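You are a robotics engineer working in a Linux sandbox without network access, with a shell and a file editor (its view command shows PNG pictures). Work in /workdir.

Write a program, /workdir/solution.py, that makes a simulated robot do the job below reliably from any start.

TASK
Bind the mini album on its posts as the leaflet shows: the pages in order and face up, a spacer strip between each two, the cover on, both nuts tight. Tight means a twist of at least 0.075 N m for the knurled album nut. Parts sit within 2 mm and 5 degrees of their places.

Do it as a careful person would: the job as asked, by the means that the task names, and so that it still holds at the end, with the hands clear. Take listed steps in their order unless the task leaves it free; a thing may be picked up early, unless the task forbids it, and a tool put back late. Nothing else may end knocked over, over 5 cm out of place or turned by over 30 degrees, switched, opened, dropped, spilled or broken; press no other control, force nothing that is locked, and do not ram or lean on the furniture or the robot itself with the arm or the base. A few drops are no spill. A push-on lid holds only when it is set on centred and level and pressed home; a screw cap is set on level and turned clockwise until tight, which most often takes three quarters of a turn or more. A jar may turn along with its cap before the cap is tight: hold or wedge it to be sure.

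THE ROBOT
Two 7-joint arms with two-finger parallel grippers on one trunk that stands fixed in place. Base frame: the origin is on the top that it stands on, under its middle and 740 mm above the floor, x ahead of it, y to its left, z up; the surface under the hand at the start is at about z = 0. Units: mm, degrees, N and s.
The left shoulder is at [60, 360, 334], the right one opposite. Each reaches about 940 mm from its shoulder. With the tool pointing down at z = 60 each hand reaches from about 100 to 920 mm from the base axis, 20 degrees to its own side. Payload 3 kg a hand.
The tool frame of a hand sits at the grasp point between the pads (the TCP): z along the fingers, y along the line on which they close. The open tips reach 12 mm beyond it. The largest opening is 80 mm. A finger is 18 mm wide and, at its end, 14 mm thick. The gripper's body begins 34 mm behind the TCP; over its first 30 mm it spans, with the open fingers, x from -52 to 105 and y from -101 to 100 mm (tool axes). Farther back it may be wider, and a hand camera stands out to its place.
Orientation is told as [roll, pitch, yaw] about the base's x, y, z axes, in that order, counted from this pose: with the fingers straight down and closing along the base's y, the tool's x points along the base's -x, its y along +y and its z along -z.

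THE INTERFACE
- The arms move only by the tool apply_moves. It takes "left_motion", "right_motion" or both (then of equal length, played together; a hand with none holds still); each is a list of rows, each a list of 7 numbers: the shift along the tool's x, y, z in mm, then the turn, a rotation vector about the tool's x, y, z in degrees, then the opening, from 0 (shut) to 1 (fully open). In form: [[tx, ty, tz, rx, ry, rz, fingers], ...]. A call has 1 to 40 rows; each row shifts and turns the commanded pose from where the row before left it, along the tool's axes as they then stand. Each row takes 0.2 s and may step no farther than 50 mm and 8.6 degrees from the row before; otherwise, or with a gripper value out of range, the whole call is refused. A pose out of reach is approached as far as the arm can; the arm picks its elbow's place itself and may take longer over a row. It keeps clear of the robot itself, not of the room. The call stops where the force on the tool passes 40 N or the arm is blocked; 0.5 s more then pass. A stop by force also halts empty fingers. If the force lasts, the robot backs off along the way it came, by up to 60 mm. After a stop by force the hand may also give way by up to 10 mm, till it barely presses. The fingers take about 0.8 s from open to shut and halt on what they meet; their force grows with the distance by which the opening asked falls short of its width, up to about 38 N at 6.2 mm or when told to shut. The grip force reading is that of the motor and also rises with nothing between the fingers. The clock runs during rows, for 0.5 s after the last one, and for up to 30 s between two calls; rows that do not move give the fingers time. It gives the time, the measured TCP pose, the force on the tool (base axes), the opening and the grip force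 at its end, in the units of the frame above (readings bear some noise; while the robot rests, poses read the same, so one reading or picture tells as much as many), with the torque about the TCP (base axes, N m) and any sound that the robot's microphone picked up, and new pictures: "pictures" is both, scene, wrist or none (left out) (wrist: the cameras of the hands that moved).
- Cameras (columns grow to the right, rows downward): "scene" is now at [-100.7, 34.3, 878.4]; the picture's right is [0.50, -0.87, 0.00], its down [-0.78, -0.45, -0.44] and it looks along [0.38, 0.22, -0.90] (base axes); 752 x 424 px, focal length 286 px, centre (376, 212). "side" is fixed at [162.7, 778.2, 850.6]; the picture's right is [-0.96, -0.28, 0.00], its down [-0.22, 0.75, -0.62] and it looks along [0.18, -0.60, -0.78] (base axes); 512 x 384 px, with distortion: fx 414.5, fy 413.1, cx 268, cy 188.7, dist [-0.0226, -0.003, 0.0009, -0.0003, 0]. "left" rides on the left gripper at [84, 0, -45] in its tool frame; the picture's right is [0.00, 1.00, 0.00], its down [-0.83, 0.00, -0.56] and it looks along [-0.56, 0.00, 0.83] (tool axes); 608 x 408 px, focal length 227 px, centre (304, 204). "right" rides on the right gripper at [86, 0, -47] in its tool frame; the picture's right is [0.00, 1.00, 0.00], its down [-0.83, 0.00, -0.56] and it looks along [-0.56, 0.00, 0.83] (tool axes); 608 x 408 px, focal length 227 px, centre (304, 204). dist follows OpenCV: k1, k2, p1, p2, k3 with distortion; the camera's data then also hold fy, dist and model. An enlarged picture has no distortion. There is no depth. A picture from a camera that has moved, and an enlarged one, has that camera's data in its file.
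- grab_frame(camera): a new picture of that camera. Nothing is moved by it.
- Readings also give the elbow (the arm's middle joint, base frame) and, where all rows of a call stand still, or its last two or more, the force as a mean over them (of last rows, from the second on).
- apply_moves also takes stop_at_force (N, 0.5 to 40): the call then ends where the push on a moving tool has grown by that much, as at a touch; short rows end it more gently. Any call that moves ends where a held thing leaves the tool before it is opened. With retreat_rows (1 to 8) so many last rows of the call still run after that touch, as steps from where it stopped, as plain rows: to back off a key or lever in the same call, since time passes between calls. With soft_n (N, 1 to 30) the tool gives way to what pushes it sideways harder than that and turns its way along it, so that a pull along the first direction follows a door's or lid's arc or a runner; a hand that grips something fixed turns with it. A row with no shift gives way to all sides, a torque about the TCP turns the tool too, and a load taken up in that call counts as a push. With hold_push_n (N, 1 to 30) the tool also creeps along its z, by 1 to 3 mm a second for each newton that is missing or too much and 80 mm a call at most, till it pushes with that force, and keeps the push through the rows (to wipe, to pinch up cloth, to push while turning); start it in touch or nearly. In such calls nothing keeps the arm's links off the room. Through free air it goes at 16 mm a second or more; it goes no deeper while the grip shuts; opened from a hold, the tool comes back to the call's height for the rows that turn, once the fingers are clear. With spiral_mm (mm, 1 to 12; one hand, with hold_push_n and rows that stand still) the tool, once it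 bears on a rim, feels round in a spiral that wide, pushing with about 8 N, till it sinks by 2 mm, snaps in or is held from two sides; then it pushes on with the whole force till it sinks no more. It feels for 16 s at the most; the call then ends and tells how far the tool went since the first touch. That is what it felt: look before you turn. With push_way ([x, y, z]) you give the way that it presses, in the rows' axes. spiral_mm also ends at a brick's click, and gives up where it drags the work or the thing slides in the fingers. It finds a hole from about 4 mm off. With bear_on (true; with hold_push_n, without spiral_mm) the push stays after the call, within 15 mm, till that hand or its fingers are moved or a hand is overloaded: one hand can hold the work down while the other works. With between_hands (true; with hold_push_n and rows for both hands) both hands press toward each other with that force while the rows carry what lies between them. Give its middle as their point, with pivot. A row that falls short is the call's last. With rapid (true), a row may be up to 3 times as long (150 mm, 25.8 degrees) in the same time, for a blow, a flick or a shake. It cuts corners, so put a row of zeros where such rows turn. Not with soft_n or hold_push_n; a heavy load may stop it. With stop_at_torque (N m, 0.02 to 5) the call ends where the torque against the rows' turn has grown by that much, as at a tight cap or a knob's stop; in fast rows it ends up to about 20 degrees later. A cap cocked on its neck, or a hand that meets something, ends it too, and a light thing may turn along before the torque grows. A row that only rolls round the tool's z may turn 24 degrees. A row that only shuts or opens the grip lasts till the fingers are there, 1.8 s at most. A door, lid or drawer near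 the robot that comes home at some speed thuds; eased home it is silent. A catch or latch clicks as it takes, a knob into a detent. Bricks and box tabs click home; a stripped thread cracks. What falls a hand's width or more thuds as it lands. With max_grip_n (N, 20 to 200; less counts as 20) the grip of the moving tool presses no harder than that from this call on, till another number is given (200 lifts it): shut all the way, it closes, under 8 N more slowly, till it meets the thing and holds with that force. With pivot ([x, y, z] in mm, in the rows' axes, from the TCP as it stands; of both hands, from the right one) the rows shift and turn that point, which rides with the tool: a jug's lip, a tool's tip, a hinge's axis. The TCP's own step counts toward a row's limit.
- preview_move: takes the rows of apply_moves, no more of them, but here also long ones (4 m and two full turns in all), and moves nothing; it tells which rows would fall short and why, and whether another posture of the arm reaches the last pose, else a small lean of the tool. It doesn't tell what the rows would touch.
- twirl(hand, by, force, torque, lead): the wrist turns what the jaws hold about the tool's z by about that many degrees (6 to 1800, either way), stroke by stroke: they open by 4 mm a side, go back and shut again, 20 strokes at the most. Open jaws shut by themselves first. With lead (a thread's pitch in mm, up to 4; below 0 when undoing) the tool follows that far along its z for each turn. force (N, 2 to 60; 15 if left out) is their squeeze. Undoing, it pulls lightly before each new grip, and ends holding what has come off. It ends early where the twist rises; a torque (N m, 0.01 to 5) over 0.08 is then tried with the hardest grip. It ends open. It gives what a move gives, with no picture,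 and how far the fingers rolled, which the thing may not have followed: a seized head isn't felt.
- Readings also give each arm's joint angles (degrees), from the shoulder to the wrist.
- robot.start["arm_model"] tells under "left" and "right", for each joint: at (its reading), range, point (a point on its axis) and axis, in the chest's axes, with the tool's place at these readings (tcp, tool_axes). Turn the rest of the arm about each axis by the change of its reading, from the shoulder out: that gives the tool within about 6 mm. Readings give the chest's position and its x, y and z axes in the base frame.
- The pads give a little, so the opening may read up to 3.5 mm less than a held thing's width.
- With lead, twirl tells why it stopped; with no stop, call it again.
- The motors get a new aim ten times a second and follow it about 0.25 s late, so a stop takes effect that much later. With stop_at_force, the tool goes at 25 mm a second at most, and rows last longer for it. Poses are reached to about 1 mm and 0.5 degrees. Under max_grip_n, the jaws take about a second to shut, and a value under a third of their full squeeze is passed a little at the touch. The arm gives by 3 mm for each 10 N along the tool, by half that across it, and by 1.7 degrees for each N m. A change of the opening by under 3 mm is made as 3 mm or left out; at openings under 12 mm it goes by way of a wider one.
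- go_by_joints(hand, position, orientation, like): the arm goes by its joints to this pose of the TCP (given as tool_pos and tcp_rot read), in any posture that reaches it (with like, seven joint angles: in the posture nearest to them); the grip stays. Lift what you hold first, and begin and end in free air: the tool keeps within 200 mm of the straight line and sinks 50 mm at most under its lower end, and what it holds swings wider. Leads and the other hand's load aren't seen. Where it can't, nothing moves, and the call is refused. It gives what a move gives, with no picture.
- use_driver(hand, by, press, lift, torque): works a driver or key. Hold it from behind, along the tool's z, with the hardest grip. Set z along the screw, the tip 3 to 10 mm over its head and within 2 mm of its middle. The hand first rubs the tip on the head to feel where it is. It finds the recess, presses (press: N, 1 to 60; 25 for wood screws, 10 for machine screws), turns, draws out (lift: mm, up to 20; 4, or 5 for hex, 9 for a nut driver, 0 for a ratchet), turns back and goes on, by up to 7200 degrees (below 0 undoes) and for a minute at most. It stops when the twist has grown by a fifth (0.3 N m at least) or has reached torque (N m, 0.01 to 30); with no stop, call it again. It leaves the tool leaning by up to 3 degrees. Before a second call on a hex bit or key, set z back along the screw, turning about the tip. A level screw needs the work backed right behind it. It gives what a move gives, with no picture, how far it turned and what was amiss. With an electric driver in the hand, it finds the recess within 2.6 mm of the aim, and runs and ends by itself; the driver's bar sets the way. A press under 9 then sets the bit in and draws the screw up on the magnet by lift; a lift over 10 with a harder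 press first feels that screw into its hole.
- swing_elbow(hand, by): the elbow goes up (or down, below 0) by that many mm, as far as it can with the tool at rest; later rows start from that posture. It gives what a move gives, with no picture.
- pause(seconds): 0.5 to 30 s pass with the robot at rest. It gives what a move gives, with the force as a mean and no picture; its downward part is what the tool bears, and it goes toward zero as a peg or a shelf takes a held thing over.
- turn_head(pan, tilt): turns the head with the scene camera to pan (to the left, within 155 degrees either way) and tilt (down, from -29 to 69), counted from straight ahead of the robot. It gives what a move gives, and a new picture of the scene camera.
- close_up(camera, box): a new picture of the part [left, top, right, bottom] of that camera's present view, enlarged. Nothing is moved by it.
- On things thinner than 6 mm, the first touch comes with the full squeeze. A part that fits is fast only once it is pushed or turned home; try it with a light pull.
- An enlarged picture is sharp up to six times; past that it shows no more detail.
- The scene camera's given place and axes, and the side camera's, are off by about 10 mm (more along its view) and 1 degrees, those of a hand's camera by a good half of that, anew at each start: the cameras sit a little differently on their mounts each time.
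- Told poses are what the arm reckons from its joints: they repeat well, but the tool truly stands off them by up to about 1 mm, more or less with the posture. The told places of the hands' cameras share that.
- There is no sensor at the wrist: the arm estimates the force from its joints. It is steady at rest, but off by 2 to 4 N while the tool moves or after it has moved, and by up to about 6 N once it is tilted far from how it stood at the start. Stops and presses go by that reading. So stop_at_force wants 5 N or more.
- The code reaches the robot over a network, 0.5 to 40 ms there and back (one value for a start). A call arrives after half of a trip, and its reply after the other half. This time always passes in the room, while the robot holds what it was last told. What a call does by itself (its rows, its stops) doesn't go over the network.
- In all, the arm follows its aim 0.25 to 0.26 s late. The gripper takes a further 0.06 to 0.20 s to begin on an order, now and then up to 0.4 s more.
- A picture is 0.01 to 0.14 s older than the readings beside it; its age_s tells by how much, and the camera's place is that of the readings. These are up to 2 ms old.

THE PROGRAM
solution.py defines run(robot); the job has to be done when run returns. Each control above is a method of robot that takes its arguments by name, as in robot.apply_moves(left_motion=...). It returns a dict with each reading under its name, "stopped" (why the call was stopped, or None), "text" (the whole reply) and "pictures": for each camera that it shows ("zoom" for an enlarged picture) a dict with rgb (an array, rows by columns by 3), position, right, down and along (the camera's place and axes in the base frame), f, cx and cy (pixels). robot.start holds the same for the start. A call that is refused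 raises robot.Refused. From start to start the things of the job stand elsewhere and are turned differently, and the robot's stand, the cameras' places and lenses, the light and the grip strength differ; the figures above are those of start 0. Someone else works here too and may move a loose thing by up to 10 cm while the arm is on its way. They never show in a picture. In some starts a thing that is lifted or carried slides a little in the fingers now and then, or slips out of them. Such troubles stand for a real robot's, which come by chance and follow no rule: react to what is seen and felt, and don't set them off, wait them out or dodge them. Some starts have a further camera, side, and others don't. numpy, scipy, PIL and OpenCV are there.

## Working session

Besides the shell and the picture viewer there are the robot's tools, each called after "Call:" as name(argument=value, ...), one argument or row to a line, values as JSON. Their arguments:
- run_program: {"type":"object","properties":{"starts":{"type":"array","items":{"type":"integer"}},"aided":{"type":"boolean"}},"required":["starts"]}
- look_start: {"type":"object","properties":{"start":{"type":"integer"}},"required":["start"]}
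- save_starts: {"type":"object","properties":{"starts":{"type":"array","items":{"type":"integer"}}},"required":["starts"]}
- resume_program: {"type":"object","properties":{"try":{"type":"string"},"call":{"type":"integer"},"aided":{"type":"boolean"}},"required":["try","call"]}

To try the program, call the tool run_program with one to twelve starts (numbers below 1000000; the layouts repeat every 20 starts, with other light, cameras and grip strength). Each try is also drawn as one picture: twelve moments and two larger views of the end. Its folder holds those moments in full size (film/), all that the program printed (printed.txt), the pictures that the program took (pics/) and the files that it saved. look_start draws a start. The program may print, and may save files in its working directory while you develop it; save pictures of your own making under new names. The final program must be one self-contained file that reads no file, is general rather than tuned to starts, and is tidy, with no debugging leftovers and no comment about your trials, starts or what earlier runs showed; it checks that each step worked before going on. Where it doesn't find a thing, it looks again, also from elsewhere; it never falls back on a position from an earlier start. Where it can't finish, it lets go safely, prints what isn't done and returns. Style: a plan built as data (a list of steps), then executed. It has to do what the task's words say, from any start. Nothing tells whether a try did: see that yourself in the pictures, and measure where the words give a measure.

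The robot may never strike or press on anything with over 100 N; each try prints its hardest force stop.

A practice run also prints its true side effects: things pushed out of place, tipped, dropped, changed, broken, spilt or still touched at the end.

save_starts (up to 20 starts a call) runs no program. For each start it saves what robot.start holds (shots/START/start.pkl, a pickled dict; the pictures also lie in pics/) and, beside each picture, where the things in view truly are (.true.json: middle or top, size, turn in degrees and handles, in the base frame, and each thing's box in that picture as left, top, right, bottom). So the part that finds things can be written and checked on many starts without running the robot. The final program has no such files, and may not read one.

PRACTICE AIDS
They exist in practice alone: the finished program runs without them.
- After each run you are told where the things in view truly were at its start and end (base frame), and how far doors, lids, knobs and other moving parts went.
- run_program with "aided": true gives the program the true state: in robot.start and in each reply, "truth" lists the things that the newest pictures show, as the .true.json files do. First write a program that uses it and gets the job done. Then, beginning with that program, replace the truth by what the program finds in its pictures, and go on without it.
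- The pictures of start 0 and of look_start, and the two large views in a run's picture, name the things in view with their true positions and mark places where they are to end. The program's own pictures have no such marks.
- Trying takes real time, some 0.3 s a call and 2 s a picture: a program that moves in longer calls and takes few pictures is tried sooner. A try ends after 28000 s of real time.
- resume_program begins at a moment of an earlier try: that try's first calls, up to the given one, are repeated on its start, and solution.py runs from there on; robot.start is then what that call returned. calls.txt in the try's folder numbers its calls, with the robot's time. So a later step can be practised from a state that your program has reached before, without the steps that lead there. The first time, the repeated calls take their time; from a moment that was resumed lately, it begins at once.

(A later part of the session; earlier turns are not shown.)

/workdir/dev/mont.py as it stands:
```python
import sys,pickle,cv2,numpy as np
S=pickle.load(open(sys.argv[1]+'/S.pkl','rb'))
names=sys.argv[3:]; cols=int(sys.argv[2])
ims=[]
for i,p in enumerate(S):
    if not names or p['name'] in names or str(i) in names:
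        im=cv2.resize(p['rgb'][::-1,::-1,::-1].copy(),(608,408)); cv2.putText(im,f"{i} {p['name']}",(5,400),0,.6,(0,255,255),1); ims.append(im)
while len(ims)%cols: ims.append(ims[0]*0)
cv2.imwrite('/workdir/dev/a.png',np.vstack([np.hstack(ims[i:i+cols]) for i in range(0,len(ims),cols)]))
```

```bash
cd /workdir; cat runs/010_start1/log.txt; python3 dev/mont.py runs/010_start1 3
```

```text
[([380.0, 210.0, 12.0], -90.0, 0, [6.0, 18.0]), ([365.0, 141.0, 12.0], 16.0, 0, [6.0, 18.0]), ([280.0, 170.0, 30.0], -90.0, 0, [6.0, 53.0])]
grip t 15.4 [380.1 210.   21.7] [-0.2, 0.2, 89.8] F [ 0.4 -1.  -0.3] T [0.15 0.1  0.07] w 18.0 36.7 [40.9, 47.8, 21.1, 99.8, -26.5, 37.5, -12.8] None
hover t 20.1 [298.3 210.   74.1] [0.0, -0.2, 89.8] F [ 0.9 -0.7  0.6] T [ 0.15  0.18 -0.04] w 18.0 36.4 [43.0, 37.0, 24.8, 110.9, -24.7, 37.0, -6.6] None
[([298.0, 210.0, 65.0], -90.0, 0, [59.0, 71.0]), ([365.0, 141.0, 12.0], 16.0, 0, [6.0, 18.0]), ([280.0, 170.0, 30.0], -90.0, 0, [6.0, 53.0])]
down t 22.7 [299.3 210.2  67.2] [-0.1, -0.2, 89.8] F [ 0.6 -0.2  1.1] T [0.09 0.14 0.19] w 18.0 36.9 [43.3, 37.9, 24.3, 110.6, -25.1, 36.6, -6.4] stopped in row 10 (right hand): the force on the tool changed by as much as was asked; the commanded pose now lies on the row's line, as far along as the tool got
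[([298.0, 210.0, 58.0], -90.0, 0, [52.0, 64.0]), ([365.0, 141.0, 12.0], 16.0, 0, [6.0, 18.0]), ([280.0, 170.0, 30.0], -90.0, 0, [6.0, 53.0])]
tw t 50.2 [299.4 209.7  66.7] [0.2, 0.2, 90.2] F [ 2.1 -0.7 -0.2] T [0.12 0.21 0.  ] w 29.4 0.1 [48.1, 36.8, 19.3, 110.7, -19.5, 36.0, -10.3] None
 348.8, 646.1]
right_tool_pos: [299.4, 209.7, 66.7]
right_tcp_rot: [0.2, 0.2, 90.2]
right_force: [2.1, -0.7, -0.2]
right_mean force: [1.99, -0.67, -0.21]
right_ft_torque: [0.12, 0.21, 0.0]
right_gripper_width: 29.4
right_grip_force: 0.1
right_joint angles: [48.1, 36.8, 19.3, 110.7, -19.5, 36.0, -10.3]
right_elbow: [208.1, -154.1, 541.0]
chest position: [-0.1, -0.1, 333.9]
chest axes: [[1.0, 0.0, 0.0], [0.0, 1.0, 0.0], [0.0, 0.0, 1.0]]
head pan, tilt: [18.4, 63.2]
fingers rolled: 360.0
strokes: 4
{'stopped': None, 'time': 50.2, 'chest position': [-0.1, -0.1, 333.9], 'chest axes': [[1.0, 0.0, 0.0], [0.0, 1.0, 0.0], [0.0, 0.0, 1.0]], 'head pan, tilt': [18.4, 63.2], 'fingers rolled': 360.0, 'strokes': 4}
[([298.0, 210.0, 57.0], -89.0, 0, [51.0, 63.0]), ([365.0, 141.0, 12.0], 16.0, 0, [6.0, 18.0]), ([280.0, 170.0, 30.0], -90.0, 0, [6.0, 53.0])]
tw t 78.5 [299.9 209.4  67.9] [0.7, 0.5, 89.8] F [ 0.9 -1.4 -0.2] T [0.19 0.09 0.  ] w 29.4 0.0 [48.0, 36.8, 19.4, 110.4, -18.8, 36.7, -10.7] None
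 348.8, 646.1]
right_tool_pos: [299.9, 209.4, 67.9]
right_tcp_rot: [0.7, 0.5, 89.8]
right_force: [0.9, -1.4, -0.2]
right_mean force: [0.78, -1.36, -0.09]
right_ft_torque: [0.19, 0.09, 0.0]
right_gripper_width: 29.4
right_grip_force: 0.0
right_joint angles: [48.0, 36.8, 19.4, 110.4, -18.8, 36.7, -10.7]
right_elbow: [208.1, -155.0, 540.8]
chest position: [-0.1, -0.1, 333.9]
chest axes: [[1.0, 0.0, 0.0], [0.0, 1.0, 0.0], [0.0, 0.0, 1.0]]
head pan, tilt: [18.4, 63.2]
fingers rolled: 360.0
strokes: 4
{'stopped': None, 'time': 78.5, 'chest position': [-0.1, -0.1, 333.9], 'chest axes': [[1.0, 0.0, 0.0], [0.0, 1.0, 0.0], [0.0, 0.0, 1.0]], 'head pan, tilt': [18.4, 63.2], 'fingers rolled': 360.0, 'strokes': 4}
[([299.0, 210.0, 56.0], -89.0, 0, [50.0, 62.0]), ([365.0, 141.0, 12.0], 16.0, 0, [6.0, 18.0]), ([280.0, 170.0, 30.0], -90.0, 0, [6.0, 53.0])]
tw t 106.6 [300.3 209.7  68. ] [0.6, 0.7, 90.0] F [ 0.6 -1.3 -0.2] T [0.25 0.09 0.11] w 30.0 0.0 [48.5, 36.8, 19.0, 110.2, -18.5, 37.0, -11.0] None
348.8, 646.1]
right_tool_pos: [300.3, 209.7, 68.0]
right_tcp_rot: [0.6, 0.7, 90.0]
right_force: [0.6, -1.3, -0.2]
right_mean force: [0.47, -1.37, -0.11]
right_ft_torque: [0.25, 0.09, 0.11]
right_gripper_width: 30.0
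right_grip_force: 0.0
right_joint angles: [48.5, 36.8, 19.0, 110.2, -18.5, 37.0, -11.0]
right_elbow: [206.8, -154.1, 540.0]
chest position: [-0.1, -0.1, 333.9]
chest axes: [[1.0, 0.0, 0.0], [0.0, 1.0, 0.0], [0.0, 0.0, 1.0]]
head pan, tilt: [18.4, 63.2]
fingers rolled: 360.0
strokes: 4
{'stopped': None, 'time': 106.6, 'chest position': [-0.1, -0.1, 333.9], 'chest axes': [[1.0, 0.0, 0.0], [0.0, 1.0, 0.0], [0.0, 0.0, 1.0]], 'head pan, tilt': [18.4, 63.2], 'fingers rolled': 360.0, 'strokes': 4}
[([299.0, 210.0, 56.0], -89.0, 0, [50.0, 62.0]), ([365.0, 141.0, 12.0], 16.0, 0, [6.0, 18.0]), ([280.0, 170.0, 30.0], -90.0, 0, [6.0, 53.0])]
tw t 134.9 [301.2 209.9  67.2] [0.7, 1.1, 89.7] F [ 0.8 -0.8  0.6] T [ 0.02  0.16 -0.02] w 29.2 0.0 [48.5, 37.1, 19.0, 109.7, -18.5, 37.5, -10.7] None
 348.8, 646.1]
right_tool_pos: [301.2, 209.9, 67.2]
right_tcp_rot: [0.7, 1.1, 89.7]
right_force: [0.8, -0.8, 0.6]
right_mean force: [0.93, -0.84, 0.64]
right_ft_torque: [0.02, 0.16, -0.02]
right_gripper_width: 29.2
right_grip_force: 0.0
right_joint angles: [48.5, 37.1, 19.0, 109.7, -18.5, 37.5, -10.7]
right_elbow: [207.0, -153.2, 539.0]
chest position: [-0.1, -0.1, 333.9]
chest axes: [[1.0, 0.0, 0.0], [0.0, 1.0, 0.0], [0.0, 0.0, 1.0]]
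head pan, tilt: [18.4, 63.2]
fingers rolled: 360.0
strokes: 4
{'stopped': None, 'time': 134.9, 'chest position': [-0.1, -0.1, 333.9], 'chest axes': [[1.0, 0.0, 0.0], [0.0, 1.0, 0.0], [0.0, 0.0, 1.0]], 'head pan, tilt': [18.4, 63.2], 'fingers rolled': 360.0, 'strokes': 4}
[([299.0, 210.0, 55.0], -89.0, 0, [49.0, 61.0]), ([365.0, 141.0, 12.0], 16.0, 0, [6.0, 18.0]), ([280.0, 170.0, 30.0], -90.0, 0, [6.0, 53.0])]
tw t 162.8 [300.8 210.4  67.2] [0.0, 1.3, 89.3] F [ 1.8 -0.8  0.4] T [0.16 0.21 0.08] w 29.2 0.1 [50.1, 36.8, 17.5, 109.7, -18.2, 37.4, -10.3] None
.1, 348.8, 646.1]
right_tool_pos: [300.8, 210.4, 67.2]
right_tcp_rot: [0.0, 1.3, 89.3]
right_force: [1.8, -0.8, 0.4]
right_mean force: [1.67, -0.8, 0.4]
right_ft_torque: [0.16, 0.21, 0.08]
right_gripper_width: 29.2
right_grip_force: 0.1
right_joint angles: [50.1, 36.8, 17.5, 109.7, -18.2, 37.4, -10.3]
right_elbow: [203.1, -151.0, 540.2]
chest position: [-0.1, -0.1, 333.9]
chest axes: [[1.0, 0.0, 0.0], [0.0, 1.0, 0.0], [0.0, 0.0, 1.0]]
head pan, tilt: [18.4, 63.2]
fingers rolled: 360.0
strokes: 4
{'stopped': None, 'time': 162.8, 'chest position': [-0.1, -0.1, 333.9], 'chest axes': [[1.0, 0.0, 0.0], [0.0, 1.0, 0.0], [0.0, 0.0, 1.0]], 'head pan, tilt': [18.4, 63.2], 'fingers rolled': 360.0, 'strokes': 4}
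[([299.0, 210.0, 54.0], -87.0, 0, [48.0, 60.0]), ([365.0, 141.0, 12.0], 16.0, 0, [6.0, 18.0]), ([281.0, 170.0, 30.0], -90.0, 0, [6.0, 53.0])]
```

View /workdir/dev/a.png

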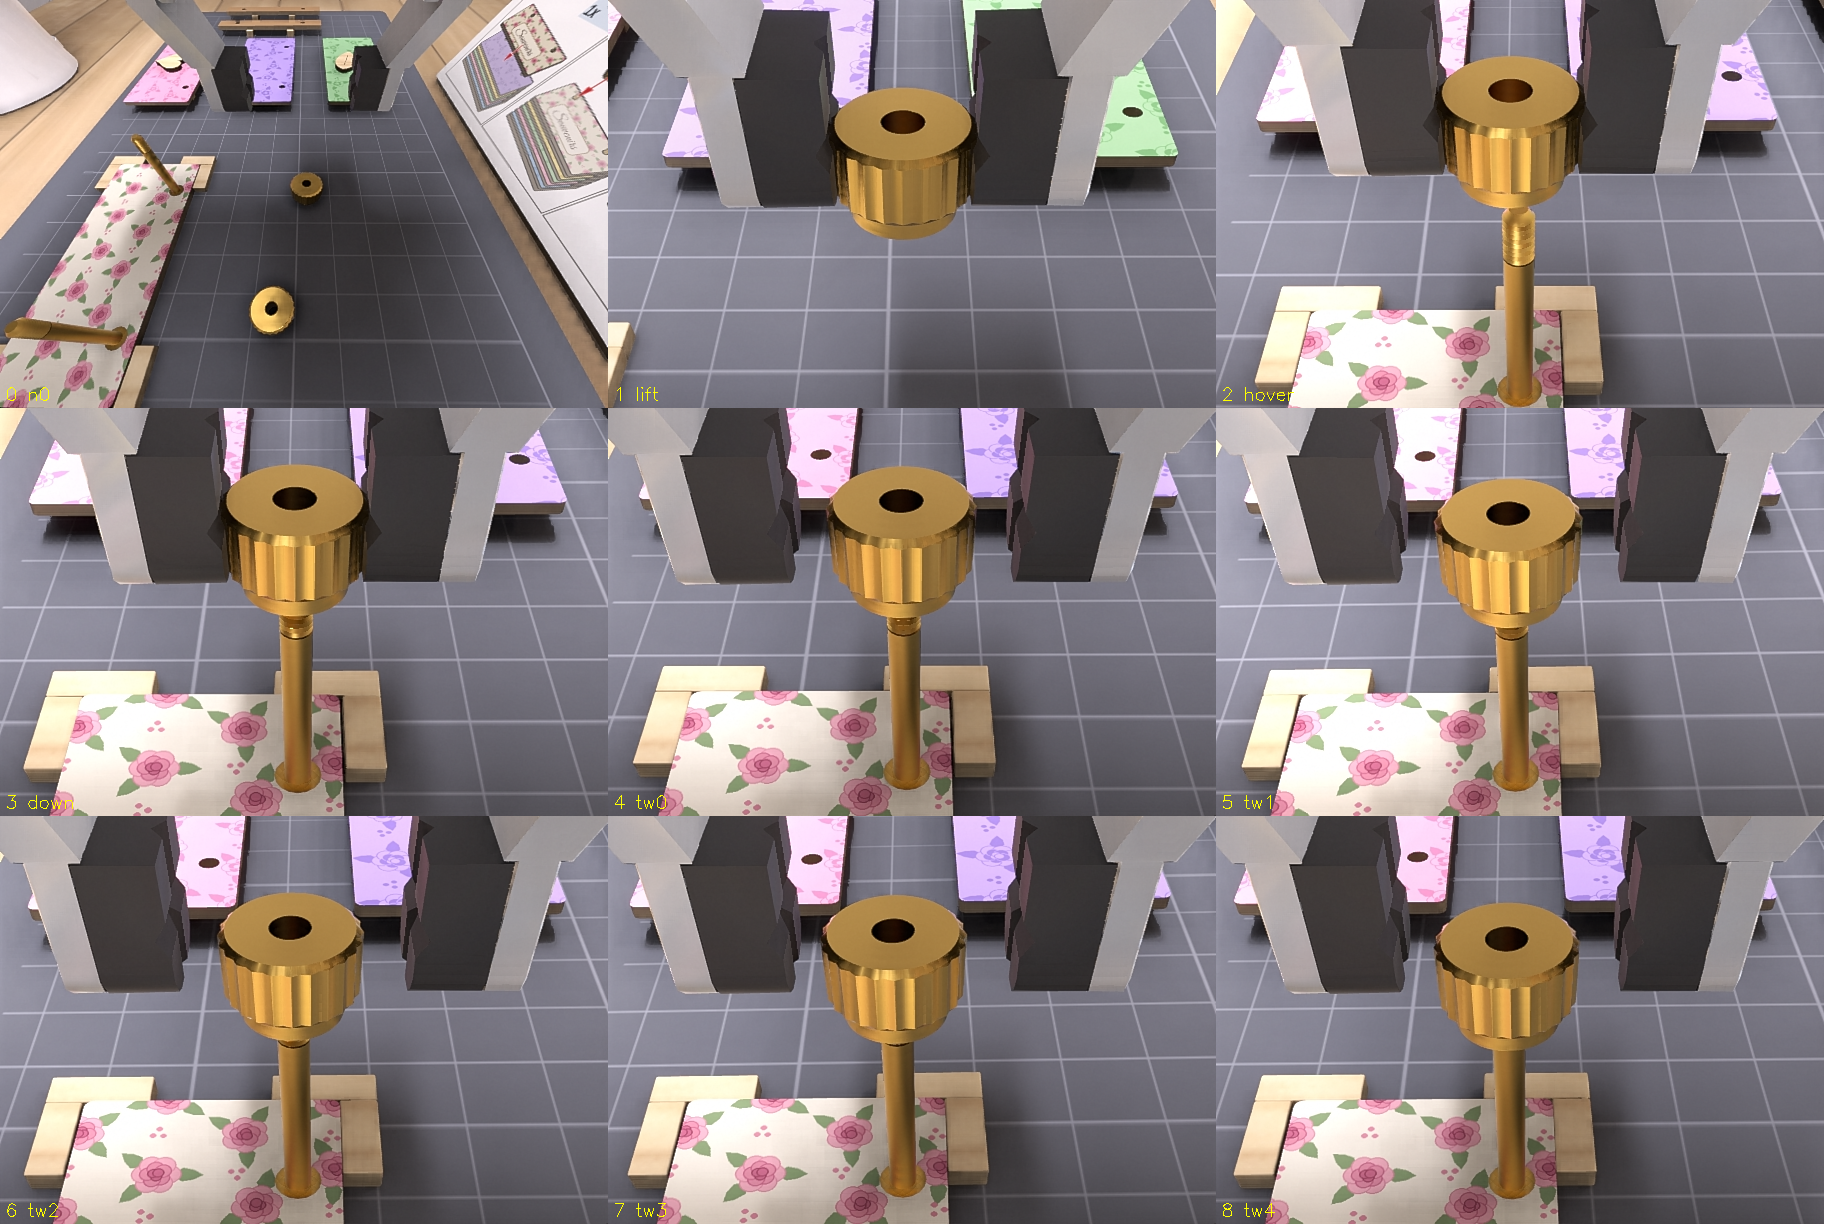

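```bash
cd /workdir; python3 - <<'EOF'
import pickle,cv2,numpy as np,glob
for s in range(20):
    st=pickle.load(open(f'shots/{s}/start.pkl','rb'))
    print(s,[(k,p['rgb'].shape[:2],round(p['f'],1),'dist' in p) for k,p in st['pictures'].items()])
print(st['arm_model']['right'])
ims=[]
for s in (0,6,11,19):
    S={p['name']:p for p in pickle.load(open(f'runs/009_start{s}/S.pkl','rb'))}
    ims.append(np.hstack([cv2.resize(S['sM']['rgb'][::-1,::-1,::-1].copy(),(608,408)),cv2.resize(S['leafW']['rgb'][::-1,::-1,::-1].copy(),(608,408)),cv2.resize(S['headz']['rgb'][...,::-1].copy(),(724,408))]))
cv2.imwrite('dev/a.png',np.vstack(ims))
EOF
```

```text
0 [('scene', (424, 752), 285.9, False), ('right', (408, 608), 227.2, False), ('left', (408, 608), 227.2, False), ('side', (384, 512), 414.5, True)]
1 [('scene', (424, 752), 283.6, False), ('right', (408, 608), 227.2, False), ('left', (408, 608), 227.2, False), ('side', (384, 512), 420.8, True)]
2 [('scene', (424, 752), 304.0, False), ('right', (408, 608), 227.2, False), ('left', (408, 608), 227.2, False), ('side', (384, 512), 461.5, True)]
3 [('scene', (424, 752), 337.0, False), ('right', (408, 608), 227.2, False), ('left', (408, 608), 227.2, False), ('side', (384, 512), 460.6, True)]
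4 [('scene', (424, 752), 257.5, False), ('right', (408, 608), 227.2, False), ('left', (408, 608), 227.2, False), ('side', (384, 512), 501.7, True)]
5 [('scene', (424, 752), 267.3, False), ('right', (408, 608), 227.2, False), ('left', (408, 608), 227.2, False), ('side', (384, 512), 481.1, True)]
6 [('scene', (424, 752), 277.9, False), ('right', (408, 608), 227.2, False), ('left', (408, 608), 227.2, False), ('side', (384, 512), 494.2, True)]
7 [('scene', (424, 752), 332.6, False), ('right', (408, 608), 227.2, False), ('left', (408, 608), 227.2, False), ('side', (384, 512), 519.3, True)]
8 [('scene', (424, 752), 318.6, False), ('right', (408, 608), 227.2, False), ('left', (408, 608), 227.2, False), ('side', (384, 512), 456.3, True)]
9 [('scene', (424, 752), 314.7, False), ('right', (408, 608), 227.2, False), ('left', (408, 608), 227.2, False), ('side', (384, 512), 519.3, True)]
10 [('scene', (424, 752), 288.9, False), ('right', (408, 608), 227.2, False), ('left', (408, 608), 227.2, False), ('side', (384, 512), 411.0, True)]
11 [('scene', (424, 752), 269.0, False), ('right', (408, 608), 227.2, False), ('left', (408, 608), 227.2, False), ('side', (384, 512), 475.2, True)]
12 [('scene', (424, 752), 277.2, False), ('right', (408, 608), 227.2, False), ('left', (408, 608), 227.2, False), ('side', (384, 512), 412.2, True)]
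13 [('scene', (424, 752), 262.0, False), ('right', (408, 608), 227.2, False), ('left', (408, 608), 227.2, False), ('side', (384, 512), 415.3, True)]
14 [('scene', (424, 752), 306.7, False), ('right', (408, 608), 227.2, False), ('left', (408, 608), 227.2, False), ('side', (384, 512), 476.0, True)]
15 [('scene', (424, 752), 271.6, False), ('right', (408, 608), 227.2, False), ('left', (408, 608), 227.2, False), ('side', (384, 512), 519.3, True)]
16 [('scene', (424, 752), 284.8, False), ('right', (408, 608), 227.2, False), ('left', (408, 608), 227.2, False), ('side', (384, 512), 519.3, True)]
17 [('scene', (424, 752), 258.7, False), ('right', (408, 608), 227.2, False), ('left', (408, 608), 227.2, False), ('side', (384, 512), 519.3, True)]
18 [('scene', (424, 752), 266.4, False), ('right', (408, 608), 227.2, False), ('left', (408, 608), 227.2, False), ('side', (384, 512), 491.3, True)]
19 [('scene', (424, 752), 274.2, False), ('right', (408, 608), 227.2, False), ('left', (408, 608), 227.2, False), ('side', (384, 512), 519.3, True)]
{'at': [-12.54, -13.52, 0.67, 141.95, 0.17, 51.59, -12.05], 'range': [[-164.0, 164.0], [-99.0, 99.0], [-164.0, 164.0], [6.0, 174.0], [-164.0, 164.0], [-33.0, 179.0], [-209.0, 119.0]], 'point': [[60.0, -360.0, 0.0], [60.0, -360.0, 0.0], [-12.1, -344.0, 307.3], [66.4, -360.4, 326.6], [410.8, -433.5, 152.5], [410.8, -433.5, 152.5], [496.9, -451.8, 45.5]], 'axis': [[0.0, 0.0, 1.0], [0.2171, 0.9761, 0.0], [-0.2282, 0.0508, 0.9723], [0.2061, 0.9785, -0.0027], [0.7662, -0.1631, -0.6215], [0.2079, 0.9781, -0.0003], [-0.0004, -0.0003, -1.0]], 'slides': [False, False, False, False, False, False, False], 'tcp': [496.8, -451.8, -54.5], 'tool_axes': [[-1.0, -0.0009, 0.0004], [-0.0009, 1.0, -0.0003], [-0.0004, -0.0003, -1.0]]}
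```

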